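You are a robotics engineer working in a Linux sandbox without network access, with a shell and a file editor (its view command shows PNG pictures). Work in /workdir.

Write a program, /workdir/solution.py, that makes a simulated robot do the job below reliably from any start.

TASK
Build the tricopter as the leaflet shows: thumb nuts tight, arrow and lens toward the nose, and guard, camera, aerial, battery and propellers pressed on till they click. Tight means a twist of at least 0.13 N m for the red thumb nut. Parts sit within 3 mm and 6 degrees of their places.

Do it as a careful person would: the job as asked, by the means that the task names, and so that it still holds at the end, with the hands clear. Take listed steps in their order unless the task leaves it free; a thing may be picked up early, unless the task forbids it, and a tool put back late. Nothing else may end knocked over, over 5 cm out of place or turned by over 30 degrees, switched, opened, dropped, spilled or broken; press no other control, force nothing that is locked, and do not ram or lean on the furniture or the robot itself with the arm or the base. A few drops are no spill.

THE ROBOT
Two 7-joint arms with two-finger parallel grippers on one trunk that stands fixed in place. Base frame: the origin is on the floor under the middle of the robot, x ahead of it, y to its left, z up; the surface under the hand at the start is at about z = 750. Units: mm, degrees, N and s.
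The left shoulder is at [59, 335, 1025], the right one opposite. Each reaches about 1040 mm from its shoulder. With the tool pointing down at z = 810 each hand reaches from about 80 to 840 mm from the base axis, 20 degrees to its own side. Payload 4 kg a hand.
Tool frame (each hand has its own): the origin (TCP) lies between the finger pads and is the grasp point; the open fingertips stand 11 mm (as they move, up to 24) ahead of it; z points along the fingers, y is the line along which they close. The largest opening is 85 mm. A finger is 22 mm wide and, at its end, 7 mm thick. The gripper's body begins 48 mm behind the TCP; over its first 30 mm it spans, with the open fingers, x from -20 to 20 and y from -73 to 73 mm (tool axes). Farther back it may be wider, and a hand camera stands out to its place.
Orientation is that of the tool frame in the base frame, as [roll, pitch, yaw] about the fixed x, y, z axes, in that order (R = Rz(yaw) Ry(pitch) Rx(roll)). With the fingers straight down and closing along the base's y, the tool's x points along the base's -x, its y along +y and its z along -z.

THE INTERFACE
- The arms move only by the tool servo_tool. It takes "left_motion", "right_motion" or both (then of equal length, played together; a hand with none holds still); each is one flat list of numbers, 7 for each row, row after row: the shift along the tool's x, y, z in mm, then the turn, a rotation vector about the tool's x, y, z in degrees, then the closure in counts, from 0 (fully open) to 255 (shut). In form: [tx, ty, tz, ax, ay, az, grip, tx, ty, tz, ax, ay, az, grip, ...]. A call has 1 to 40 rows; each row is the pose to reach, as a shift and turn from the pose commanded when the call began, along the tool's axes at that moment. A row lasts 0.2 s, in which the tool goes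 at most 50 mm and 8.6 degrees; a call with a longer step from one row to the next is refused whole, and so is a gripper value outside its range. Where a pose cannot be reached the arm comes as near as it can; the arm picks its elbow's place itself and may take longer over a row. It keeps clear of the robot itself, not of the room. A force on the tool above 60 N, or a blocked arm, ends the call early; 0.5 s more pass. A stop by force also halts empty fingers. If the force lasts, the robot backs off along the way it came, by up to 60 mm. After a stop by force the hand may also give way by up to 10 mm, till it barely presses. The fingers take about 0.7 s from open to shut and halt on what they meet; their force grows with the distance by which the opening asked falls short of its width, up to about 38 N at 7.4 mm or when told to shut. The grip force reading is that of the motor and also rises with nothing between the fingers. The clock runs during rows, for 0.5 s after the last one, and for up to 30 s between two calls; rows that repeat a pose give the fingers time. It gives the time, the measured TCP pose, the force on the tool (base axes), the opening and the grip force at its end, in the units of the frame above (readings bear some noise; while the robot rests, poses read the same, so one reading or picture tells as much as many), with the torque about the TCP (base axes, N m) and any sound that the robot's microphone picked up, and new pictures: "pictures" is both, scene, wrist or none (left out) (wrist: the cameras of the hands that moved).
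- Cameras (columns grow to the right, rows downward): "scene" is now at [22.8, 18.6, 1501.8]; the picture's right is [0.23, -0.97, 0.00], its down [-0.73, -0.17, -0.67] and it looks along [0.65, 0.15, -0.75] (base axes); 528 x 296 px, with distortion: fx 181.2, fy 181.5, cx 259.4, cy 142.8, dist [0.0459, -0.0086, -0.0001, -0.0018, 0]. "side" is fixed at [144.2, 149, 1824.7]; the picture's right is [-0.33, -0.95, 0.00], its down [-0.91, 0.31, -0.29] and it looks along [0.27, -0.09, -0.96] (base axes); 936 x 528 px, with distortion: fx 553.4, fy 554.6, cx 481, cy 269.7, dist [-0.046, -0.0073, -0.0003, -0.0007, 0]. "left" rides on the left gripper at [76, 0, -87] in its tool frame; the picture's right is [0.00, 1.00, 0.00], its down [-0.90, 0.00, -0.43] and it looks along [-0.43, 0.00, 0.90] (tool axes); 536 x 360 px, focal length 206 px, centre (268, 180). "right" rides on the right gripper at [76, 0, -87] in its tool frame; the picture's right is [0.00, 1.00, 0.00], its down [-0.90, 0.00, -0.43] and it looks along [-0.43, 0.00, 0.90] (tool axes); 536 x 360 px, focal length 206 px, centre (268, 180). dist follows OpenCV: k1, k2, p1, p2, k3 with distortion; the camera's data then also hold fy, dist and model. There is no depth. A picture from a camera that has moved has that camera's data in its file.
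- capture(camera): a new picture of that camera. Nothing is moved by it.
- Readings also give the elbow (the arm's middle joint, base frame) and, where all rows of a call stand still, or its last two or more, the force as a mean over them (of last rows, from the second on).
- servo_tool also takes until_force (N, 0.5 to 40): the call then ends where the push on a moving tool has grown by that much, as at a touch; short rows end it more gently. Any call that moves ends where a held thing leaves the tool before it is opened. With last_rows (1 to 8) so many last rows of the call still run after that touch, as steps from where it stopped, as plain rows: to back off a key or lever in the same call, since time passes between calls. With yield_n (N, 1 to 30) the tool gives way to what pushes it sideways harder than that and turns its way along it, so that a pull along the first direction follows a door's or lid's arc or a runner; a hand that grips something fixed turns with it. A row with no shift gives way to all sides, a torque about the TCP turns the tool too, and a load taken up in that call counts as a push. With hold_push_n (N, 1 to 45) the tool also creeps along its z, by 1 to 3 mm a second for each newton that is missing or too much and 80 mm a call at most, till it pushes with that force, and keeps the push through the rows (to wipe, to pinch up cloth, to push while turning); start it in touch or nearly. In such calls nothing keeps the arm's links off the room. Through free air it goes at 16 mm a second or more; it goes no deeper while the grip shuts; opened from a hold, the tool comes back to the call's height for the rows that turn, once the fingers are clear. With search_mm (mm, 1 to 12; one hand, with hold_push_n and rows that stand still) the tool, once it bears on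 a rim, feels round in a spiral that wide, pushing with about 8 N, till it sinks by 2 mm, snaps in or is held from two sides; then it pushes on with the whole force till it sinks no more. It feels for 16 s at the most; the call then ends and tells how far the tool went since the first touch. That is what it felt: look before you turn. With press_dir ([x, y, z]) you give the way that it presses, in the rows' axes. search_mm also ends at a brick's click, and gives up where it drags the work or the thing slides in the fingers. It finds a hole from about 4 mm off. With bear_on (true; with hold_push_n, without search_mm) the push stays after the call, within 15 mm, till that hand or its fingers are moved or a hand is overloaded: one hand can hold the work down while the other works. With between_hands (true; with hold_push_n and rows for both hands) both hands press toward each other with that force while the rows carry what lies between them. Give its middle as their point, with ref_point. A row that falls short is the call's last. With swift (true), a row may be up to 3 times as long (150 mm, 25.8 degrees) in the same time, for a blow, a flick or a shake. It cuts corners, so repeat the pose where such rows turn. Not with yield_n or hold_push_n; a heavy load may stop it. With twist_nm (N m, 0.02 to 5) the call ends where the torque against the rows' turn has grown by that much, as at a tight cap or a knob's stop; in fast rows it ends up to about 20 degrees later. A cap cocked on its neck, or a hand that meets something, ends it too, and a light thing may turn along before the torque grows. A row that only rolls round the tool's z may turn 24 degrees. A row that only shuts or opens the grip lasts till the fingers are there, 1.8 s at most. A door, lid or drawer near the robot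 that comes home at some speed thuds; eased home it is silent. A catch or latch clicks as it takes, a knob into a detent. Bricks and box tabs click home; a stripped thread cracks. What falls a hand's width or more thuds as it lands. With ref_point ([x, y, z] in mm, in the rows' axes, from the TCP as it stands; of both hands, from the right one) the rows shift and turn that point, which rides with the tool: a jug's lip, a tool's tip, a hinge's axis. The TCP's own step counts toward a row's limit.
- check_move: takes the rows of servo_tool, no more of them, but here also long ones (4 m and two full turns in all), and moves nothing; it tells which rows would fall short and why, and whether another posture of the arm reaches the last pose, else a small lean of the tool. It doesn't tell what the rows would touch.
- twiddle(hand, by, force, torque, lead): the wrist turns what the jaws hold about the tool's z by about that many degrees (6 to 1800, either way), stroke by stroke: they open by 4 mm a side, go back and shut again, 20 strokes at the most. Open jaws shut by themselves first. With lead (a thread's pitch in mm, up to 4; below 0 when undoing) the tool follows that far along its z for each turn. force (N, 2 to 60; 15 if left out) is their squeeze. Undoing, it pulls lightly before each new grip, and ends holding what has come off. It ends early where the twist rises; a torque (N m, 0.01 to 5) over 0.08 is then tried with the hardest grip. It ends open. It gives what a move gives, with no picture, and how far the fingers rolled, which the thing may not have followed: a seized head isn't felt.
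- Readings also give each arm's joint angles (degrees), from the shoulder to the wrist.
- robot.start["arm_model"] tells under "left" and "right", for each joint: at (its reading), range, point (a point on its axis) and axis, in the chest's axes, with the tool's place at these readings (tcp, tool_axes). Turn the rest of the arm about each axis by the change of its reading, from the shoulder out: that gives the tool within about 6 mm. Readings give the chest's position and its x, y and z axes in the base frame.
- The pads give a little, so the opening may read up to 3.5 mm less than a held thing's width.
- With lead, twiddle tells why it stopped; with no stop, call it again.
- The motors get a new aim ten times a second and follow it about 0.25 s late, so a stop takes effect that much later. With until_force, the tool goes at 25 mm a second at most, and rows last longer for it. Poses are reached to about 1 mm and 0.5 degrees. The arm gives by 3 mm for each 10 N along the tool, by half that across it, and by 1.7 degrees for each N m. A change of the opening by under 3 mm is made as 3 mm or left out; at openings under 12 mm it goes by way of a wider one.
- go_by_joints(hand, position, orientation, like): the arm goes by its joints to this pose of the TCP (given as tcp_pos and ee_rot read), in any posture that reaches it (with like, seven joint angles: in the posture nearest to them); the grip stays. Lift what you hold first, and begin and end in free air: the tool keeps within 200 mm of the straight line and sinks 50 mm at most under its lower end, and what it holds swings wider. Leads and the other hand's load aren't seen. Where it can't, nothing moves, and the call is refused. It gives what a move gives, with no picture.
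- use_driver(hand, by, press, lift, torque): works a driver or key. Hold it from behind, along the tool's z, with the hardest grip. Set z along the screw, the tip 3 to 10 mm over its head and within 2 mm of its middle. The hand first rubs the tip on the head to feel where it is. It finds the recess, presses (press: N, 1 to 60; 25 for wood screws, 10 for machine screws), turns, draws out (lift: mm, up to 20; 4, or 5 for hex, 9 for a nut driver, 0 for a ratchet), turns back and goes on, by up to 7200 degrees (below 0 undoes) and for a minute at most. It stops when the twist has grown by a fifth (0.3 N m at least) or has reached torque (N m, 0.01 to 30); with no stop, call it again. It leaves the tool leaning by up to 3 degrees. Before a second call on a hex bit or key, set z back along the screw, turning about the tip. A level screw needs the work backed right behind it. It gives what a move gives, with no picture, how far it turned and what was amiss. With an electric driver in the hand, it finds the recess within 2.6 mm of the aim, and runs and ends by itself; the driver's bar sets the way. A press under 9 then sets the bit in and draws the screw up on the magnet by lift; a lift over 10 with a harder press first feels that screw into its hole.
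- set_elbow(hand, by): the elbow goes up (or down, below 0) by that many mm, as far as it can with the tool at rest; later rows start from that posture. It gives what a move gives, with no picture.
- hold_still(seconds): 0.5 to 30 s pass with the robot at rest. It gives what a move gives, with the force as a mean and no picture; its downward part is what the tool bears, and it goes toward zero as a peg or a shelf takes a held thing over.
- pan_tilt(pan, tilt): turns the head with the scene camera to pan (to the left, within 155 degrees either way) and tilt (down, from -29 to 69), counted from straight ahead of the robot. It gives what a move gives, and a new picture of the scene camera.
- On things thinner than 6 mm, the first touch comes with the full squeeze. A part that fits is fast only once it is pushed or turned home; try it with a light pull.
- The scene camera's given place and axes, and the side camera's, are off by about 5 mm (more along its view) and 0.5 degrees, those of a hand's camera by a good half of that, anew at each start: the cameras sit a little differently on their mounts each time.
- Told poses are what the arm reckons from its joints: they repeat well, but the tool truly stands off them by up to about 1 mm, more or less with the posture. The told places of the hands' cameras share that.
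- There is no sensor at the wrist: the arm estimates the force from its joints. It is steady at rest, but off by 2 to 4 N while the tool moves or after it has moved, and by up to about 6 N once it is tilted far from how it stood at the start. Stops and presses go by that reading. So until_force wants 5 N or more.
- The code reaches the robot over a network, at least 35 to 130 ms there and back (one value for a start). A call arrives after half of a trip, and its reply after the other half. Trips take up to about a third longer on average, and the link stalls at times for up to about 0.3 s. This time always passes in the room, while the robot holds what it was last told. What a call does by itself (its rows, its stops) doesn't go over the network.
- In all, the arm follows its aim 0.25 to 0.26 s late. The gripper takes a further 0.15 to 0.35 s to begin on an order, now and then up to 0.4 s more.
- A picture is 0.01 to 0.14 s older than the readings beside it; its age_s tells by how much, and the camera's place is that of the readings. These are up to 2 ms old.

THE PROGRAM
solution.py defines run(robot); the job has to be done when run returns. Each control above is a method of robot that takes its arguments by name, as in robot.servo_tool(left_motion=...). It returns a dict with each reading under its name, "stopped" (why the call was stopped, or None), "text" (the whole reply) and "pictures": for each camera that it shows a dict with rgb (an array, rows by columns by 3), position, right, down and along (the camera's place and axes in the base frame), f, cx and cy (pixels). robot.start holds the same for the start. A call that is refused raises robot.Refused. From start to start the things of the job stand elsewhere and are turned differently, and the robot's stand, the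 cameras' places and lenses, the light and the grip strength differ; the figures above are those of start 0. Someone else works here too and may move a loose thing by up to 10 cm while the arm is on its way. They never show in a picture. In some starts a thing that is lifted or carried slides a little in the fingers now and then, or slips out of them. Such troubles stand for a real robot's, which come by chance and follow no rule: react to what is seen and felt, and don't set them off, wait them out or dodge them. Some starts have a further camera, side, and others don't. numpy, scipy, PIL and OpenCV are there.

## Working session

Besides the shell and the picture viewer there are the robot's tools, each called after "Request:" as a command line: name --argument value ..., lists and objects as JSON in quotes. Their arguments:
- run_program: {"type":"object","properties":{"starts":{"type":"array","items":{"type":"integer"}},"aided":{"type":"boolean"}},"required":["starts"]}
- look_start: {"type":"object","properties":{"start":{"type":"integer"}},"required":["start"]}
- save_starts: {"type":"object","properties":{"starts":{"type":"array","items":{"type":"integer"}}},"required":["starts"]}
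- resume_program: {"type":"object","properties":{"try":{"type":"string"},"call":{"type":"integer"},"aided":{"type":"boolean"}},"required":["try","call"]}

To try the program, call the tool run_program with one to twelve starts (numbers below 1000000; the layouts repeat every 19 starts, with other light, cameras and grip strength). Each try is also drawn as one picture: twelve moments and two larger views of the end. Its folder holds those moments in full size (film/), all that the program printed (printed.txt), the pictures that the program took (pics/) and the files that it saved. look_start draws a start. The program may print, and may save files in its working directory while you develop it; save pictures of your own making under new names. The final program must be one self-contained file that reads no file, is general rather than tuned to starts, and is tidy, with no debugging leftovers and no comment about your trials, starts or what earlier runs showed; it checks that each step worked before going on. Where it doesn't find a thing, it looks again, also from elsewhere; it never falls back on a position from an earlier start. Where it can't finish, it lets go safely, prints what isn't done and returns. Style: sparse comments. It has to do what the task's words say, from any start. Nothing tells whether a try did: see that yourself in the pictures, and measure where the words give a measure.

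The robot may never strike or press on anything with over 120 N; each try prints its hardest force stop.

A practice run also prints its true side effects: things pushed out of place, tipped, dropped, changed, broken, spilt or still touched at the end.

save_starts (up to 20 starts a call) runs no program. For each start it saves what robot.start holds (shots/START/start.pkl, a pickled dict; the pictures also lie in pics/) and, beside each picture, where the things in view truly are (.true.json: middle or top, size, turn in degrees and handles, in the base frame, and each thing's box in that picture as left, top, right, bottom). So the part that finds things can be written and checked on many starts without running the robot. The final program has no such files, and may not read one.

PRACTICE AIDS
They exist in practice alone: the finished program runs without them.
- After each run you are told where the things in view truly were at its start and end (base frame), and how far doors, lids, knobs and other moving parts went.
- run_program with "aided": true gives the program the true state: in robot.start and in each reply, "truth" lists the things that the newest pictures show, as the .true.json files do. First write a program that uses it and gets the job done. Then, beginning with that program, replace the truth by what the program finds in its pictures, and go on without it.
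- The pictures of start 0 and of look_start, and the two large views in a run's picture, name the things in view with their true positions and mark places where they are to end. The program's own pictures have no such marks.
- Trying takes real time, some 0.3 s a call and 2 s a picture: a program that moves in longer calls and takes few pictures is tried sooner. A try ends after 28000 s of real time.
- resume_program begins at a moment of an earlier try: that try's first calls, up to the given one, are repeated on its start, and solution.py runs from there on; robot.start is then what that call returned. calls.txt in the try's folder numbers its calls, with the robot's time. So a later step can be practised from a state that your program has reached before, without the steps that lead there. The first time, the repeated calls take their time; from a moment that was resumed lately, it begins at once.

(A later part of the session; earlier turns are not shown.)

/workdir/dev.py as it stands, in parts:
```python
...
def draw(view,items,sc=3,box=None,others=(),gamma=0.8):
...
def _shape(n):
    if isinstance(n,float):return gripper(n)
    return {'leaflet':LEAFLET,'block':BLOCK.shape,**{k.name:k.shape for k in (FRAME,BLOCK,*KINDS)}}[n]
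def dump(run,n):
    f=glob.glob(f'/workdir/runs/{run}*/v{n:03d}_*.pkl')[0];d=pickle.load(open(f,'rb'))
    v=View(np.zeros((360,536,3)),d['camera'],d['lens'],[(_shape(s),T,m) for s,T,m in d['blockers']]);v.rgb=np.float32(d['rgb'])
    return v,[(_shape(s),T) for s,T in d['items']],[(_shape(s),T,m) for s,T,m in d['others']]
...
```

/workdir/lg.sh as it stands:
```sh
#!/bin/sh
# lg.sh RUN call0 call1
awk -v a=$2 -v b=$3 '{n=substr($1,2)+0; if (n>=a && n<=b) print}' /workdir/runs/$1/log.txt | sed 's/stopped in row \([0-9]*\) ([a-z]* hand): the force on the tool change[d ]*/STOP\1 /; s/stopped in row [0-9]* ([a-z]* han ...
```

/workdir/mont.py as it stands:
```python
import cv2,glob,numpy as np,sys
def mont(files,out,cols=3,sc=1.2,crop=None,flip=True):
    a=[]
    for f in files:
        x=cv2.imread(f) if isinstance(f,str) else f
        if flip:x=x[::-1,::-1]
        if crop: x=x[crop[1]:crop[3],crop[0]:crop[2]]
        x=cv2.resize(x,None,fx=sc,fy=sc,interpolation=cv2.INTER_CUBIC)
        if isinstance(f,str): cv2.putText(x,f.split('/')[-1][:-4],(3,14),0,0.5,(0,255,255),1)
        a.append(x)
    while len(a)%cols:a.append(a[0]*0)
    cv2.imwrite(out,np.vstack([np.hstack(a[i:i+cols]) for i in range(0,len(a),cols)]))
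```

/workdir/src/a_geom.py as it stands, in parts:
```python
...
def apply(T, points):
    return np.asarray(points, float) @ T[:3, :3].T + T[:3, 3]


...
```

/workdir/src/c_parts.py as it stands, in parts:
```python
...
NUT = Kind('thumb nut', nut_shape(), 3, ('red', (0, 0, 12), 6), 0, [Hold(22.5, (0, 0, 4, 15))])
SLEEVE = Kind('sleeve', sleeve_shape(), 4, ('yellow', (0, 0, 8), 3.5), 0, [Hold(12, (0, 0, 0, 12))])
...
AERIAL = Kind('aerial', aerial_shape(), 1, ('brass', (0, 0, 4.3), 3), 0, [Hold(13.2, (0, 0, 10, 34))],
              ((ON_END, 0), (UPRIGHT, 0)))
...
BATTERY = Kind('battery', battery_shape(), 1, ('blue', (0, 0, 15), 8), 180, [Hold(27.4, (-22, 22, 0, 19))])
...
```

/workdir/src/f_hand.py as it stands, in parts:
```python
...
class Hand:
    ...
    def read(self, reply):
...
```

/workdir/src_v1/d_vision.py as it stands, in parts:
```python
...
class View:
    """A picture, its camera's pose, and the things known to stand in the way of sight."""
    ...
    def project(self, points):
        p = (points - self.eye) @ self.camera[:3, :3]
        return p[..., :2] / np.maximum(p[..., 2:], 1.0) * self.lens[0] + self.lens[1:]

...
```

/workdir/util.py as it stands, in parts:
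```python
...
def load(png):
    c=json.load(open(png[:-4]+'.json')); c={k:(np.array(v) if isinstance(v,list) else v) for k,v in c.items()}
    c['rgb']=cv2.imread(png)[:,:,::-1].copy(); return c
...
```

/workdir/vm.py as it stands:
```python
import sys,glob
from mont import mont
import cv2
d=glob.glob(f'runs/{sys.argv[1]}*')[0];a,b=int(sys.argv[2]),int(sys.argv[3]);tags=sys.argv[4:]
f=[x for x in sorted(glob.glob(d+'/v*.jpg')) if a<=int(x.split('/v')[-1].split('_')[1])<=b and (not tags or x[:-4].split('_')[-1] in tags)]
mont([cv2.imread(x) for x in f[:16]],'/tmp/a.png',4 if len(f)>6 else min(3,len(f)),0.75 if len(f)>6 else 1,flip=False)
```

Request:
resume_program --try "016_start19" --call 83 --aided true

```text
start 19: the program ran to its end; ended at 618 s after 250 calls; force stops 0; side effects: none; picture: runs/017_start19/film.png
truly, at the start (base frame, mm): motor arm middle [356.0, 235.0, 768.0], turned -105.0 degrees; motor arm middle [316.0, 100.0, 768.0], turned -91.0 degrees; motor arm middle [457.0, 322.0, 768.0], turned 100.0 degrees; clamp plate middle [564.0, 321.0, 756.0], turned -72.0 degrees; damper sleeve middle [560.0, 167.0, 756.0], turned 154.0 degrees; damper sleeve middle [425.0, -70.0, 756.0], turned 84.0 degrees; damper sleeve middle [512.0, 135.0, 756.0], turned 149.0 degrees; damper sleeve middle [587.0, -145.0, 756.0], turned -114.0 degrees; flight board middle [640.0, -195.0, 764.0], turned -69.0 degrees; red thumb nut middle [509.0, 191.0, 757.0], turned 151.0 degrees; red thumb nut middle [499.0, -108.0, 757.0], turned -54.0 degrees; red thumb nut middle [404.0, 143.0, 757.0], turned -135.0 degrees; board guard middle [562.0, -91.0, 760.0], turned -70.0 degrees; small camera middle [781.0, -267.0, 760.0], turned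 31.0 degrees; flight battery middle [434.0, -194.0, 759.0], turned -80.0 degrees; stub aerial middle [417.0, -249.0, 756.0], turned -68.0 degrees
truly, at the end (base frame, mm): motor arm middle [501.0, -35.0, 768.0], turned -90.0 degrees; motor arm middle [436.0, 31.0, 768.0], turned 179.0 degrees; motor arm middle [502.0, 96.0, 768.0], turned 89.0 degrees; clamp plate middle [493.0, 31.0, 768.0], turned -91.0 degrees; damper sleeve middle [560.0, 167.0, 756.0], turned 154.0 degrees; damper sleeve middle [425.0, -70.0, 756.0], turned 84.0 degrees; damper sleeve middle [571.0, 110.0, 756.0], turned 147.0 degrees; damper sleeve middle [587.0, -145.0, 756.0], turned -114.0 degrees; flight board middle [640.0, -195.0, 764.0], turned -69.0 degrees; red thumb nut middle [501.0, 67.0, 773.0], turned 81.0 degrees; red thumb nut middle [499.0, -108.0, 757.0], turned -54.0 degrees; red thumb nut middle [404.0, 143.0, 757.0], turned -135.0 degrees; board guard middle [562.0, -91.0, 760.0], turned -70.0 degrees; small camera middle [781.0, -267.0, 760.0], turned 31.0 degrees; flight battery middle [434.0, -194.0, 759.0], turned -80.0 degrees; stub aerial middle [417.0, -249.0, 756.0], turned -68.0 degrees
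not done: left thumb nut, right thumb nut, tail thumb nut, sleeve 1, sleeve 2, sleeve 3, sleeve 4, board, guard, aerial, camera, battery, left propeller, right propeller, tail propeller
```

```bash
cd /workdir; cat > tq.py <<'EOF'
import re,sys
L=open(sys.argv[1]+'/log.txt').read().split('\n')
row=[]
for l in L:
    m=re.search(r'\]\s+(step \d*|step|open \d*|open|deep [\d.]+) err \[(.*?)\] f \[(.*?)\] tq (\S+) op (\S+) (\S+) yaw (\S+).*?(\[\(.*)?$',l)
    if not m: continue
    y=re.search(r'\], (-?[\d.]+), ',m.group(8) or '')
    tag=m.group(1)
    if tag.startswith('step'): row.append('%s%s'%(m.group(4), '(%s)'%y.group(1)[:-2] if y else ''))
    else:
        if row: print('   ',' '.join(row)); row=[]
        print(tag,'err',m.group(2),'tq',m.group(4),'op',m.group(5),m.group(6),y and y.group(1))
EOF
python tq.py runs/017_start19
```

```text
open 150 err  0.26 -0.26  4.22 tq 0.09 op 30.5 0.0 -14.0
open 330 err 0.46 0.44 3.42 tq -0.1 op 30.7 0.1 166.0
open 510 err 1.46 0.54 3.22 tq 0.14 op 30.7 0.1 -13.0
open 690 err 0.46 0.04 3.42 tq 0.1 op 30.5 0.1 167.0
open 870 err  0.36 -0.66  2.62 tq -0.11 op 30.5 0.1 -13.0
open 1050 err 1.36 0.04 2.52 tq -0.15 op 30.7 0.0 167.0
open 1230 err  0.06 -0.96  1.52 tq -0.05 op 30.7 0.0 -12.0
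open 1410 err 0.96 0.34 1.52 tq -0.07 op 30.7 0.1 168.0
open 1590 err  1.56 -0.56  1.12 tq -0.06 op 30.7 0.1 -12.0
open 1770 err 0.66 0.24 0.22 tq -0.06 op 30.7 0.1 168.0
open 1950 err  1.06 -0.06 -0.28 tq -0.06 op 30.7 0.0 -12.0
    0.04(-17) 0.02(-21) 0.05(-26) -0.11(-31) -0.02(-36) 0.08(-41) -0.03(-46) 0.05(-51) 0.03(-56) -0.03(-61) 0.03(-66) 0.14(-71) -0.07(-76) -0.12(-81) -0.16(-86) -0.04(-91) -0.01(-96) 0.07(-101) 0.11(-106) 0.1(-112) -0.06(-116) -0.1(-121) -0.15(-126) -0.1(-131) -0.05(-136) 0.05(-141) 0.0(-147) 0.03(-151) 0.05(-157) -0.08(-162) -0.02(-166) -0.07(-172) -0.09(-176) -0.06(179) -0.1(174) -0.02(169)
open 2130 err 0.16 0.24 0.32 tq -0.04 op 30.7 0.0 169.0
    -0.11(164) -0.14(159) 0.05(153) -0.01(149) 0.1(143) 0.07(139) -0.05(133) 0.08(129) 0.11(124) 0.13(119) 0.22(114) 0.09(110) 0.07(106) 0.15(102) 0.17(100) 0.06(99) 0.04(99) 0.16(99) 0.24(99) 0.22(98) 0.32(98) 0.25(98) 0.44(98) 0.36(97) 0.37(97) 0.44(97) 0.26(97) 0.26(96) 0.37(96) 0.24(96) 0.23(96) 0.21(96) 0.39(95) 0.28(95) 0.2(95) 0.08(95)
open 2310 err  1.26 -1.36  0.32 tq -0.13 op 30.7 0.0 95.0
    0.19(95) 0.21(94) 0.26(94) 0.09(94) 0.05(94) 0.15(94) 0.17(93) 0.18(93) 0.17(93) 0.03(93) 0.19(93) 0.12(92) 0.08(92) 0.17(92) 0.13(92) 0.36(91) 0.16(91) 0.14(91) 0.11(91) -0.01(91) -0.1(90) 0.04(90) 0.17(90) 0.1(90) 0.33(90) 0.24(89) 0.23(89) 0.06(89) -0.01(89) 0.15(89) 0.12(88) 0.2(88) 0.31(88) 0.36(88) 0.37(88) 0.28(87)
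open 2490 err  0.66 -0.66  0.42 tq 0.09 op 30.7 0.0 88.0
deep 0 err  0.96 -0.16 -0.28 tq 0.0 op 22.8 29.1 88.0
    0.11(87) 0.2(87) 0.29(87) 0.21(87) 0.19(86) 0.1(86) 0.16(86) 0.15(86) 0.16(86)
open err  0.86 -0.36 -0.18 tq 0.01 op 30.5 0.0 86.0
deep 4.5 err  0.96 -0.86 -4.98 tq 0.18 op 22.8 28.6 86.0
    0.26(86) 0.29(86) 0.19(86) 0.11(85) 0.22(85) 0.25(85) 0.14(85) 0.22(85) 0.3(85)
open err  0.86 -0.36 -5.08 tq 0.15 op 30.7 0.0 85.0
deep 4.5 err  1.46 -1.16 -3.68 tq -0.07 op 22.8 28.8 85.0
    0.03(85) 0.07(84) 0.13(84) 0.32(84) 0.31(84) 0.31(84) 0.29(83) 0.18(83) 0.25(83)
open err  0.36 -1.56 -3.88 tq 0.11 op 30.7 0.0 83.0
deep 4.5 err  1.06 -0.16 -4.08 tq -0.04 op 22.8 28.7 83.0
    0.02(83) 0.08(83) 0.19(83) 0.23(83) 0.18(82) 0.18(82) 0.21(82) 0.14(82) 0.06(82)
open err  0.76  0.14 -4.18 tq -0.07 op 30.7 0.1 82.0
deep 4.5 err  1.16 -0.46 -3.98 tq -0.16 op 22.8 29.1 82.0
    0.1(82) 0.12(82) 0.17(82) 0.17(81) 0.19(81) 0.28(81) 0.21(81) 0.19(81) 0.11(81)
open err  0.56 -0.76 -4.08 tq -0.02 op 30.7 0.1 81.0
```

```bash
cd /workdir; grep -n "insert tail thumb" runs/016_start23/log.txt; ./lg.sh 016_start23 146 232 | grep -v "CHECKPOINT" | awk '/twist/{printf "%s\n", " tw " $4; next} /stroke/{printf "%s", $0; next} {print}'
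```

```text
136:[158 460s]  insert tail thumb nut err [-0.76  0.42  3.34] [ 2.6 -3.3  2.8] stopped in row 8 (left hand): the force on the tool changed  
[146 430s]   stroke 2490 err [-0.07  0.92 -0.26] f [0.6 2.9 1.2] op 22.4 j7 165.8 None  tw 0.18
[147 431s]  done right thumb nut err [ 0.13  0.02 -0.16] clicked False
[149 434s]  seated 0.83 1.0 128 [-0.11  0.53  0.18  0.08 -0.18 -0.07] [0.61 0.34 1.08]
[149 434s] fetch thumb nut left cost 1.6 tip [ 0.  0. 10.] at [493.02 406.1  749.73]
[151 443s] relocate thumb nut [0.82] 0.82 moved [-1.34 -0.37 -0.17] -1.2 z 749.57
[154 448s]  shut: op 22.7 of 22.5 err [0.43 0.18 0.5 ] f [ 2.6 -1.   3.1] 42.8
[154 448s]  taken 0.82 1.0 80 [-0.07  0.12  0.05  0.03  0.03  0.  ]
[155 453s]  hold 0.86 80 [-0.04  0.06  0.1   0.02  0.04  0.  ] free 0.92 [-0.23  0.1   1.19 -0.13  3.32  0.01] op 22.7
[155 453s]  frame 0.88 689 [-0.22  0.23  0.1   0.13  0.01 -0.32] [0.05 0.07 0.17 0.07]
[155 453s]  off [-2.14  0.59 -0.77] [ 0.48 -0.1  -0.57]
[156 455s]  hold 0.86 80 [-0.01  0.06  0.13  0.02  0.04  0.  ] free 0.93 [-0.69  0.08  1.56 -0.16  2.45  0.01] op 22.7
[156 455s]  frame 0.87 708 [ 0.21 -0.13  0.12  0.14  0.01 -0.08] [0.05 0.07 0.17 0.07]
[156 455s]  off [0.19 0.63 0.28] [-0.02 -0.09 -0.15]
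[158 460s]  insert tail thumb nut err [-0.76  0.42  3.34] [ 2.6 -3.3  2.8] STOP8 
[159 462s]   stroke 150 err [0.14 0.52 3.34] f [ 0.2 -2.9 -0.1] op 22.7 j7 117.1 None  tw -0.07
[164 472s]   stroke 330 err [-0.36  0.32  2.94] f [-0.3 -1.5 -0.2] op 22.7 j7 106.1 None  tw 0.0
[169 481s]   stroke 510 err [-0.06 -0.18  2.64] f [ 2.8 -1.3  1.9] op 22.7 j7 106.1 None  tw 0.02
[174 490s]   stroke 690 err [-0.06 -0.18  1.54] f [ 1.7 -1.7  1.5] op 22.7 j7 116.3 None  tw -0.01
[179 500s]   stroke 870 err [-1.06  0.72  1.74] f [-2.9 -5.3  1.7] op 22.7 j7 115.8 None  tw -0.06
[184 509s]   stroke 1050 err [0.04 0.42 2.24] f [-0.9  0.4  2. ] op 22.7 j7 113.9 None  tw -0.02
[189 519s]   stroke 1230 err [-0.46  0.62  0.14] f [ 1.6 -2.3  0.7] op 22.7 j7 113.8 None  tw 0.0
[194 528s]   stroke 1410 err [0.04 0.82 0.54] f [ 1.3 -2.3  1.2] op 22.7 j7 113.9 None  tw -0.14
[199 537s]   stroke 1590 err [-0.86  0.32  0.34] f [-3.  -1.7  1.7] op 22.7 j7 113.9 None  tw 0.03
[204 548s]   stroke 1770 err [ 0.14  0.62 -0.06] f [ 1.5 -2.   0.7] op 22.7 j7 113.7 None  tw -0.01
[209 557s]   stroke 1950 err [-0.06  0.02  0.84] f [ 1.2 -1.5  1.9] op 22.7 j7 113.6 None  tw -0.09
[214 566s]   stroke 2130 err [ 0.24  0.82 -0.46] f [ 1.1 -1.6 -0.1] op 22.7 j7 113.7 None  tw -0.03
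[219 574s]   stroke 2310 err [-0.76 -1.98  3.14] f [ 0.9 -1.4  1.8] op 0.0 j7 50.0 stopped in row 6 (left hand): the held thing left the tool; the commanded pose is now the measured one  tw 0.15
[224 587s]   stroke 2490 err [-0.16 -1.08  2.94] f [ 2.1 -0.9  3.2] op 0.0 j7 51.3 stopped in row 7 (left hand): the held thing left the tool; the commanded pose is now the measured one  tw -0.01
[225 588s]  done tail thumb nut err [-0.16 -1.08  2.84] clicked False
[227 592s]  seated 0.86 1.0 120 [ 0.05 -0.55  0.07  0.24 -0.16 -0.03] [0.58 0.5  1.2 ]
[227 592s] fetch thumb nut left cost 3.2 tip [ 0.  0. 10.] at [403.2  381.86 749.93]
[228 596s] relocate thumb nut [0.85] 0.85 moved [-0.67 -0.76 -0.18] -1.8 z 749.75
[231 601s]  shut: op 22.4 of 22.5 err [0.38 0.22 0.02] f [ 3.9 -1.1  1.4] 43.1
[231 601s]  taken 0.8 1.0 80 [-0.26  0.16  0.04  0.03  0.02  0.  ]
[232 606s]  hold 0.73 80 [-0.02  0.14  0.09  0.03  0.03  0.  ] free 0.86 [-0.54  0.14  1.6   0.38  3.68 -0.02] op 22.4
[232 606s] TROUBLE Slid the thumb nut slid in the fingers
```

```bash
cd /workdir; ./lg.sh 016_start19 512 522; echo; ./lg.sh 016_start22 403 413; echo; ./lg.sh 016_start22 436 446;  echo; ./lg.sh 016_start22 470 500; echo; ./lg.sh 016_start24 28 45; echo; ./lg.sh 016_start24 590 600
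```

```text
[512 1382s] CHECKPOINT 17 real 2547
[512 1382s] fetch propeller right cost 1.2 tip [0. 0. 3.] at [ 538.09 -264.32  749.52]
[514 1393s] relocate propeller [0.56, 0.75, 0.76] 0.76 moved [0.22 0.38 0.37] 180.0 z 749.89
[518 1404s]  shut: op 12.7 of 12.8 err [-0.2  -0.35  0.11] f [ 0.  -0.8  2.5] 28.2
[518 1404s]  taken 0.72 1.0 90 [ 0.77 -0.3   0.01 -0.02 -0.01 -0.06]
[519 1410s]  hold 0.62 89 [ 0.15 -0.01  0.27  0.01  0.03 -0.07] free 0.78 [-0.36 -0.28  1.79 -0.15  0.22  0.53] op 12.7
[519 1410s] TROUBLE Slid the propeller slid in the fingers
[520 1415s]  hold 0.72 88 [ 0.04 -0.06  0.01 -0.   -0.04 -0.01] free 0.74 [-0.04 -0.11  0.76 -0.1  -1.3  -0.06] op 12.7
[522 1419s]  set down [-0.04 -0.08 -0.7 ] None [0.4 0.  3. ]

[404 1045s]  seated 1.0 1.0 51 [ 0.52 -0.19  0.05  0.13  0.58 -0.01] [0.46 0.48 1.63]
[404 1045s] CHECKPOINT 10 real 2058
[404 1045s] fetch sleeve right cost 2.1 tip [-6.  0.  2.] at [660.49 -20.4  750.03]
[405 1050s] relocate sleeve [0.93] 0.96 moved [ 0.08  0.03 -0.02] 1.0 z 750.01
[408 1055s]  shut: op 11.6 of 12 err [0.36 1.29 0.  ] f [-0.7 -1.3 -0.1] 31.6
[408 1055s]  taken 0.67 0.95 38 [-0.45  0.11 -0.01  0.02  0.01 -0.  ]
[409 1062s]  hold 0.67 38 [-0.07  0.1  -0.09  0.01  0.02 -0.  ] free 0.83 [ 0.47  0.41 -0.03  1.05  4.18 -0.04] op 11.6
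[409 1062s] TROUBLE Slid the sleeve slid in the fingers
[410 1066s]  hold 0.76 36 [-0.01  0.07 -0.01  0.01 -0.01 -0.  ] free 0.75 [-0.29  0.12  0.26  0.31 -0.26 -0.02] op 11.2
[412 1070s]  set down [ 0.02 -0.09  0.22] None [-0.4  0.   3. ]

[436 1150s]  insert board err [-0.17 -0.37  0.55] [-0.5 -0.3  2.7]  
[436 1150s]  done board err [-0.17 -0.37  0.55] clicked False
[438 1154s]  seated 0.89 0.91 240 [ 0.62 -0.87  0.91 -0.12 -0.34 -0.15] [0.22 0.11 0.7 ]
[438 1154s] CHECKPOINT 12 real 2189
[438 1154s] fetch guard left cost 3.1 tip [0.  0.  6.5] at [688.32 512.08 750.04]
[440 1164s] relocate guard [0.06, 0.19, 0.13, 0.24] 0.28 moved [-51.37  13.48  -0.03] -68.0 z 750.01
[440 1164s] TROUBLE Lost the guard is not where it was
[444 1183s] examine guard []

[470 1294s]  seated 0.78 1.0 160 [ 0.87 -0.11  0.36 -0.18 -0.35 -0.03] [0.56 0.38 0.78]
[470 1294s] CHECKPOINT 13 real 2358
[470 1294s] fetch aerial right cost 6.4 tip [ 3.  0. 22.] at [ 359.54 -131.41  755.93]
[472 1308s] relocate aerial [0.83] 0.84 moved [-1.23 -0.63 -0.09] 0.4 z 755.84
[475 1313s]  shut: op 12.7 of 13.2 err [-0.79 -0.27 -0.05] f [ 0.8 -1.1  0.2] 31.8
[475 1313s]  taken 0.39 1.0 36 [-0.3   0.14 -0.01  0.06  0.02  0.17]
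[476 1319s]  hold 0.19 36 [-0.03  0.03 -0.03  0.    0.    0.  ] free 0.25 [-0.12  0.17 -0.49  0.63  0.62  0.62] op 12.7
[478 1324s]  set down [1.05 1.07 0.22] None [1.4 2.  1.8]
[480 1327s] relocate aerial [0.19, 0.19] 0.19 moved [0.67 0.63 0.  ] 0.0 z 750.0
[480 1327s] TROUBLE Lost the aerial is not where it was
[484 1348s] examine aerial [(0.47, array([ 0.41,  1.18, -0.2 ]), -108, 0)]
[484 1348s] CHECKPOINT 13 real 2426
[484 1348s] fetch aerial right cost 0.2 tip [ 0.  0. 23.] at [610.41 -68.82 749.8 ]
[485 1354s] relocate aerial [0.23, 0.24] 0.25 moved [ 0.11 -0.28 -0.  ] 0.3 z 749.79
[485 1354s] TROUBLE Lost the aerial is not where it was
[489 1374s] examine aerial [(0.44, array([ 0.06, -0.  , -0.1 ]), -6, 0)]
[489 1374s] CHECKPOINT 13 real 2455
[489 1374s] fetch aerial right cost 0.2 tip [ 0.  0. 23.] at [610.47 -68.83 749.69]
[490 1381s] relocate aerial [0.32, 0.32, 0.27] 0.38 moved [ 0.01 -0.29 -0.03] 0.6 z 749.67
[493 1388s]  shut: op 12.7 of 13.2 err [-0.34  0.3  -0.26] f [-0.8 -1.3 -1. ] 32.0
[493 1388s]  taken 0.54 0.48 40 [-0.22 -0.03 -0.01  0.01 -0.   -0.  ]
[494 1393s]  hold 0.63 39 [-0.23 -0.04 -0.19  0.02  0.01 -0.  ] free 0.63 [-1.09 -0.2   0.89  0.29 -0.3  -0.01] op 12.7
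[494 1393s]  frame 0.75 386 [ 0.25 -0.29  0.04  0.01 -0.11  0.02] [0.11 0.11 0.24 0.1 ]
[494 1393s]  off [-0.66 -0.27 -0.47] [0.08 0.19 0.47]
[496 1398s]  insert aerial err [-0.29  0.6   7.17] [ 1.1 -0.5 -0.2] STOP8 
[497 1402s]  search err [ 0.41 -1.3   1.57] [0.1 0.2 0.9] SANK went: [0.6, -1.7, -5.5]
[498 1405s]  press 25 went [-0.3  0.8 -1.7] [-1.5  0.2 -0.2] STOP11 heard: snap True
[498 1405s]  done aerial err [ 0.11 -0.5  -0.13] clicked True
[500 1408s]  seated 0.11 0.16 91 [-0.36  0.49 -0.85 -1.1  -0.76 -0.05] [0.75 0.91 1.75]

[28 139s]  seated 0.68 0.49 326 [-0.65  0.18 -0.07  0.08  0.19  0.07] [0.25 0.46 0.73]
[28 139s] CHECKPOINT 1 real 324
[28 139s] fetch sleeve left cost 0.6 tip [0. 0. 3.] at [602.04 -61.36 749.99]
[29 147s] relocate sleeve [0.89] 0.89 moved [ 0.58 -0.03  0.03] 0.7 z 750.02
[32 152s]  shut: op 0.0 of 12 err [ 0.37 -0.41 -0.12] f [ 1.  -0.7  0.8] 26.9
[34 155s] TROUBLE Lost missed the sleeve
[39 177s] examine sleeve [(0.86, array([55.73, 60.7 , -0.3 ]), -153, 0)]
[39 177s] CHECKPOINT 1 real 367
[39 177s] fetch motor arm right cost 1.4 tip [66.  0.  4.] at [522.74 208.24 749.63]
[40 184s] relocate motor arm [0.76] 0.77 moved [-1.27 -1.34  0.17] 0.2 z 749.79
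[43 189s]  shut: op 15.9 of 16 err [-0.83  0.02  0.54] f [-1.4 -1.8  0.1] 33.0
[43 189s]  taken 0.76 0.97 176 [-0.07 -0.21 -0.09 -0.03 -0.19 -0.02]
[44 194s]  hold 0.79 175 [-0.06 -0.11 -0.06 -0.01 -0.06  0.01] free 0.8 [ 0.06 -0.13 -0.54 -0.11  0.22 -0.04] op 15.9
[44 194s]  frame 0.94 283 [-0.09  0.11  0.08  0.02  0.   -0.  ] [0.1  0.08 0.18 0.07]
[44 194s]  off [-0.2   0.03  0.68] [-0.14  0.2   0.22]

[591 1624s]  insert left propeller err [ 0.31 -0.01  7.53] [0.7 0.3 2.7] STOP10 
[592 1627s]  search err [-0.29 -0.01  1.53] [1.2 1.2 2.6] SANK went: [-0.5, -0.5, -5.7]
[593 1630s]  press 25 went [ 0.1  0.3 -0.2] [-1.4 -2.6  5.3] STOP11 False
[594 1634s]  press 36 went [ 0.3  2.  -5. ] [-9.7 -9.8 26.9]   False
[594 1634s]  done left propeller err [ 0.11  2.29 -3.67] clicked False
[596 1638s]  seated 0.89 1.0 154 [-0.27 -0.04  0.98 -0.87 -0.12  0.02] [0.18 0.44 1.  ]
[597 1640s] TROUBLE Trouble the right hand fell short on its way (None)
```

```bash
cd /workdir; grep "stock guard" runs/016_start22/log.txt; python vm.py 016_start22 472 500; awk '/^== 597 /,/^== 598 /' runs/016_start24/replies.txt | grep -v "^left\|^chest\|^head" | cut -c1-400
```

```text
[18 78s] stock guard [(0.32, 688.0, 512.0, 750.0, 71)]
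[458 1232s] stock guard [(0.63, 414.0, -219.0, 749.0, 41)]
== 597 servo_tool {'right_motion': 8, 'pictures': 'none'} 
t: 1640.3
right_tcp_pos: [600.4, 183.5, 832.3]
right_ee_rot: [179.8, -5.1, 89.6]
right_wrist_force: [-0.6, -0.6, 1.8]
right_wrist_torque: [0.0, -0.11, 0.09]
right_opening: 0.0
right_gripper_force: 26.2
right_joint angles: [41.8, 80.0, -3.7, 2.2, 0.0, 94.2, 47.2]
right_elbow: [371.9, -57.9, 1097.9]
right hand out of reach, approached as far as the arm can: row 5 (row 5: joint 4 at its end (1 is at the shoulder); short by 2.0 mm and 5.0 degrees)
right joints allow a turn about the tool's z of: [220.0, -120.0]
== 598 servo_tool {'left_motion': 5, 'pictures': 'none'} 
```

View /tmp/a.png

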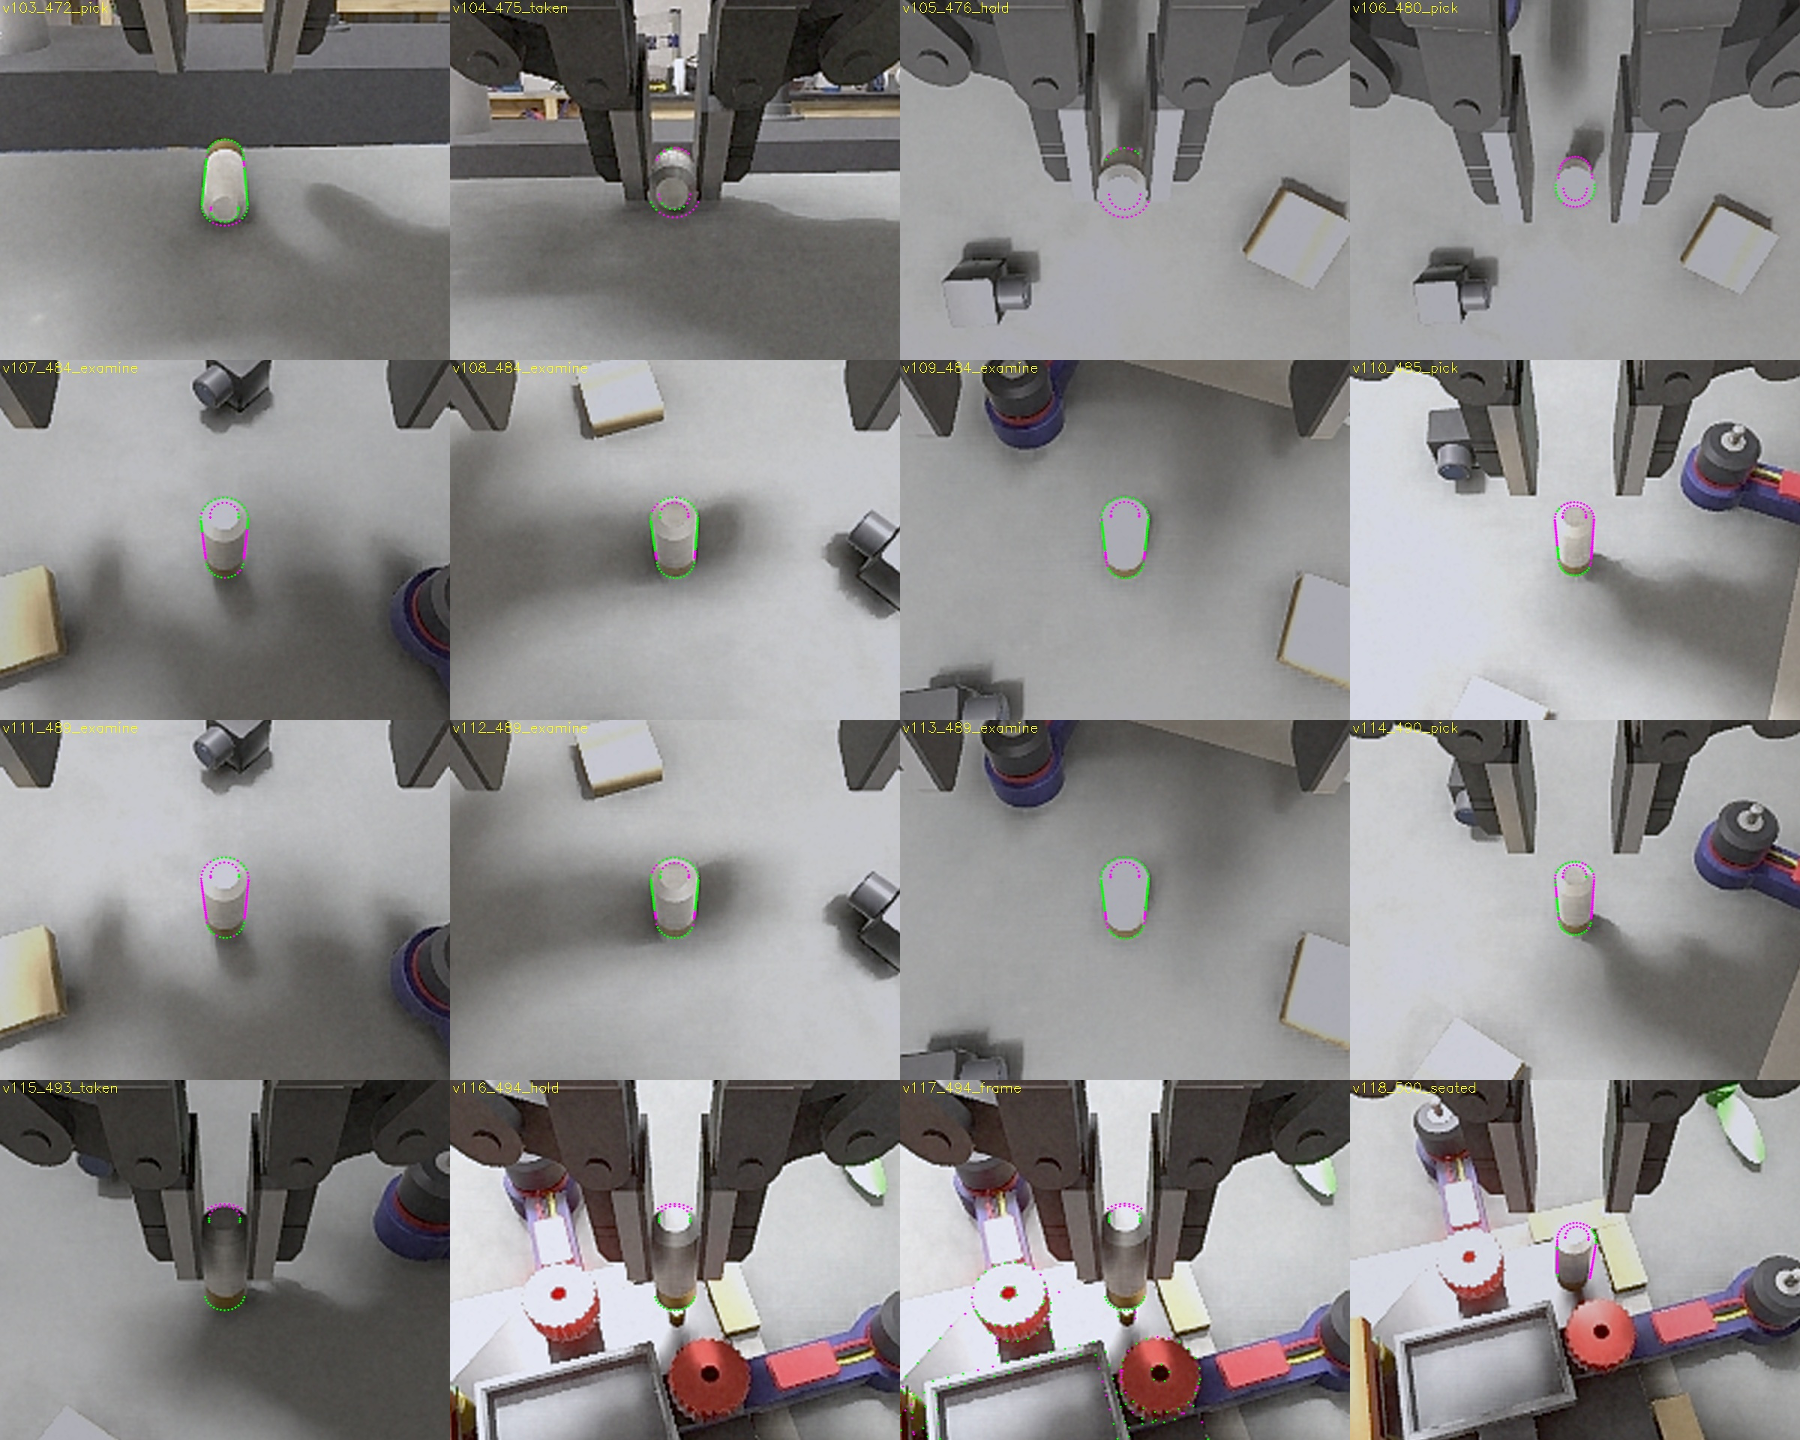

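```bash
cd /workdir; cat dev.py; ls runs/016_start22/pics | head -20
```

```text
import sys,glob,json,pickle,time
from scipy.optimize import least_squares
for _f in sorted(glob.glob('/workdir/src/[a-z]_*.py')): exec(compile(open(_f).read(),_f,'exec'))
import util
from mont import mont
np.set_printoptions(precision=2,suppress=True,linewidth=160)
NOM=pose([76.29,0,-87.14],np.array([[0,-0.90267,-0.43036],[1,0,0],[0,-0.43036,0.90267]]))
def cam_of(c):
    U,_,V=np.linalg.svd(np.stack([c['right'],c['down'],c['along']],1));return pose(c['position'],U@V)
def draw(view,items,sc=3,box=None,others=(),gamma=0.8):
    im=(np.clip(view.rgb/2,0,1)**gamma*255).astype(np.uint8)[:,:,::-1]
    im=cv2.resize(im,None,fx=sc,fy=sc,interpolation=cv2.INTER_CUBIC)
    for shape,T in items:
        P,px,n,inks=outline_in(view,shape,T,others)
        if not len(P):continue
        off,m=find_edges(view,px,n,inks,1.5)
        for p,o,mm in zip(px,off,m):
            cv2.circle(im,tuple(np.rint(((p+0.5)*sc-0.5)*16).astype(int)),14,(0,255,0) if mm>0.2 and abs(o)<0.8 else (255,0,255),-1,cv2.LINE_AA,4)
    if box is not None:
        c,h=box;c=(np.asarray(c)+0.5)*sc;im=cv2.getRectSubPix(im,(int(2*h*sc),int(2*h*sc)),tuple(np.rint(c)-0.5))
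    return im
def geofit(build,params,free,groups,iters=(3,2,1.5,1.5),verbose=True):
    """groups: list of (T, [views], slack); refines the named params together with the poses."""
    params=dict(params);counts=[];orig=Shape.count
    def mk(p,rec=False):
        it=iter(counts)
        def cnt(self,l):
            if rec: counts.append(orig(self,l));return counts[-1]
            return next(it)
        Shape.count=cnt;s=build(**p);Shape.count=orig;return s
    s=mk(params,True);Ts=[g[0] for g in groups];p0=dict(params)
    for reach in iters:
        s=mk(params);D=[(mk({**params,k:params[k]+0.02}).edges-s.edges)/0.02 for k in free]
        rows=[];o=[];m=[];n=len(free)+6*len(groups)
        for gi,(T0,views,slack) in enumerate(groups):
            T=Ts[gi]
            for v in views:
                P,px,nr,inks,idx=outline_in(v,s,T)
                if not len(P):continue
                off,me=find_edges(v,px,nr,inks,reach)
                gain=np.stack([((v.project(P+0.01*a)-px)*nr).sum(1)/0.01 for a in (X,Y,Z)],1)
                J=np.zeros((len(P),n))
                for k,d in enumerate(D):
                    J[:,k]=((d[idx,:3]@T[:3,:3].T)*gain).sum(1)+d[idx,16]*np.sign(s.edges[idx,16])*norm(gain)
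                J[:,len(free)+6*gi:len(free)+6*gi+6]=np.c_[gain,np.radians(np.cross(P-T[:3,3],gain))]
                rows.append(J);o.append(off);m.append(me)
        J=np.vstack(rows);o=np.concatenate(o);m=np.concatenate(m)
        K=np.diag(1/np.r_[np.full(len(free),1.5),np.concatenate([g[2] for g in groups])]**2)
        dr=np.r_[[params[k]-p0[k] for k in free],np.concatenate([np.r_[T[:3,3]-g[0][:3,3],turn_of(T[:3,:3]@g[0][:3,:3].T)] for T,g in zip(Ts,groups)])]
        st=np.zeros(n)
        for w in (reach,reach/2,reach/3,reach/3):
            W=m/(1+((o-J@st)/w)**2)**2;H=J.T@(J*W[:,None])+K;st=np.linalg.solve(H,J.T@(W*o)-K@dr)
        for k,name in enumerate(free):params[name]+=st[k]
        for gi in range(len(groups)):
            x=st[len(free)+6*gi:][:6];Ts[gi]=pose(Ts[gi][:3,3]+x[:3],turn(x[3:])@Ts[gi][:3,:3])
    sd=np.sqrt(np.diag(np.linalg.inv(H)))*0.5
    if verbose:print(' '.join(f'{k}={params[k]:.2f}({sd[i]:.2f})' for i,k in enumerate(free)),'inl',np.mean((m>0.2)&(abs(o-J@st)<0.7)).round(2))
    return params,Ts
LENS=np.array([206.5,267.5,179.5])
def views0(tag,hand=None):
    M=pickle.load(open('/workdir/mount0.pkl','rb'));out=[]
    for l in util.loadlog('/workdir/runs/004_start0'):
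        if l['tag']==tag and hand in(None,l['hand']):
            tool=cam_of(l)@inv(NOM);out.append(View(l['rgb'],tool@M[l['hand']],LENS,[(gripper(85),tool,2.)]))
    return out
def crops(V,P,h,sc,items=(),cols=3,out='/tmp/a.png'):
    ims=[draw(v,items if isinstance(items,(list,tuple)) else items(i),sc,(v.project(np.array(P,float)),h))[::-1,::-1] for i,v in enumerate(V)]
    if out: mont(ims,out,cols,1,flip=False)
    return ims
def survey(st,calibrated=False):
    f=glob.glob(f'/workdir/runs/00[56]_start{st}/survey.pkl')[0];out=[]
    for l in pickle.load(open(f,'rb')):
        c=cam_of(l['pic']);tool=c@inv(NOM)
        v=View(l['pic']['rgb'],c,LENS,[(gripper(85),tool,2.)]);v.hand=l['hand'];v.tool=tool;v.raw=l['pic']['rgb'];out.append(v)
    return out
def truth(st):
    out={}
    for f in glob.glob(f'/workdir/shots/{st}/pics/*.true.json'):
        d=json.load(open(f));d=d if isinstance(d,list) else d.get('things',d)
        for t in d: out[(t['name'],tuple(t['centre']))]=t
    return list(out.values())
def survey2(st):
    M,F,L=pickle.load(open('/workdir/sv.pkl','rb'))[st];V=survey(st)
    for v in V: v.camera=v.tool@M[v.hand]
    return V,F,L
TN={'motor arm':'motor arm','clamp plate':'clamp plate','thumb nut':'red thumb nut','sleeve':'damper sleeve','board':'flight board','guard':'board guard','aerial':'stub aerial','camera':'small camera','battery':'flight battery','propeller':'green propeller'}
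def _shape(n):
    if isinstance(n,float):return gripper(n)
    return {'leaflet':LEAFLET,'block':BLOCK.shape,**{k.name:k.shape for k in (FRAME,BLOCK,*KINDS)}}[n]
def dump(run,n):
    f=glob.glob(f'/workdir/runs/{run}*/v{n:03d}_*.pkl')[0];d=pickle.load(open(f,'rb'))
    v=View(np.zeros((360,536,3)),d['camera'],d['lens'],[(_shape(s),T,m) for s,T,m in d['blockers']]);v.rgb=np.float32(d['rgb'])
    return v,[(_shape(s),T) for s,T in d['items']],[(_shape(s),T,m) for s,T,m in d['others']]
def LOG(*a):pass
def SHOW(*a):pass
000_left.json
000_left.png
000_right.json
000_right.png
000_scene.json
000_scene.png
000_side.json
000_side.png
002_left.json
002_left.png
004_left.json
004_left.png
005_left.json
005_left.png
008_right.json
008_right.png
010_right.json
010_right.png
011_right.json
011_right.png
```

```bash
cd /workdir; cat >> dev.py <<'EOF'
def load_dump(f):
    d=pickle.load(open(f,'rb'))
    v=View(np.zeros((360,536,3)),d['camera'],d['lens'],[(_shape(s),T,m) for s,T,m in d['blockers']]);v.rgb=np.float32(d['rgb']);v.name=f[5:-4]
    return v,[(_shape(s),T) for s,T in d['items']],[(_shape(s),T,m) for s,T,m in d['others']]
def index(runs=('016',)):
    import os
    c='/tmp/index.pkl';I=pickle.load(open(c,'rb')) if os.path.exists(c) else {}
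    fs=sorted(sum((glob.glob(f'runs/{r}*/v*.pkl') for r in runs),[]))
    for f in fs:
        if f not in I: I[f]=pickle.load(open(f,'rb'))['items'][-1][0]
    pickle.dump(I,open(c,'wb'));return {f:I[f] for f in fs}
def dumps(kind,tags,runs=('016',)):
    return [f for f,k in index(runs).items() if k==kind.name and f[:-4].split('_')[-1] in tags]
EOF
cat > t13.py <<'EOF'
from dev import *
ims=[]
for k in (NUT,BATTERY,AERIAL,SLEEVE):
    fs=dumps(k,('hold',));fs=fs[::max(1,len(fs)//4)][:4]
    for f in fs:
        v,items,o=load_dump(f);T=items[0][1]
        c=v.project(apply(T,k.shape.centre));h=45 if k is BATTERY else 30
        ims.append(cv2.resize(draw(v,[],8,(c,h))[::-1,::-1],(440,440),interpolation=cv2.INTER_AREA))
mont(ims,'/tmp/a.png',4,1,flip=False)
EOF
python t13.py
```

```text
(no output)
```

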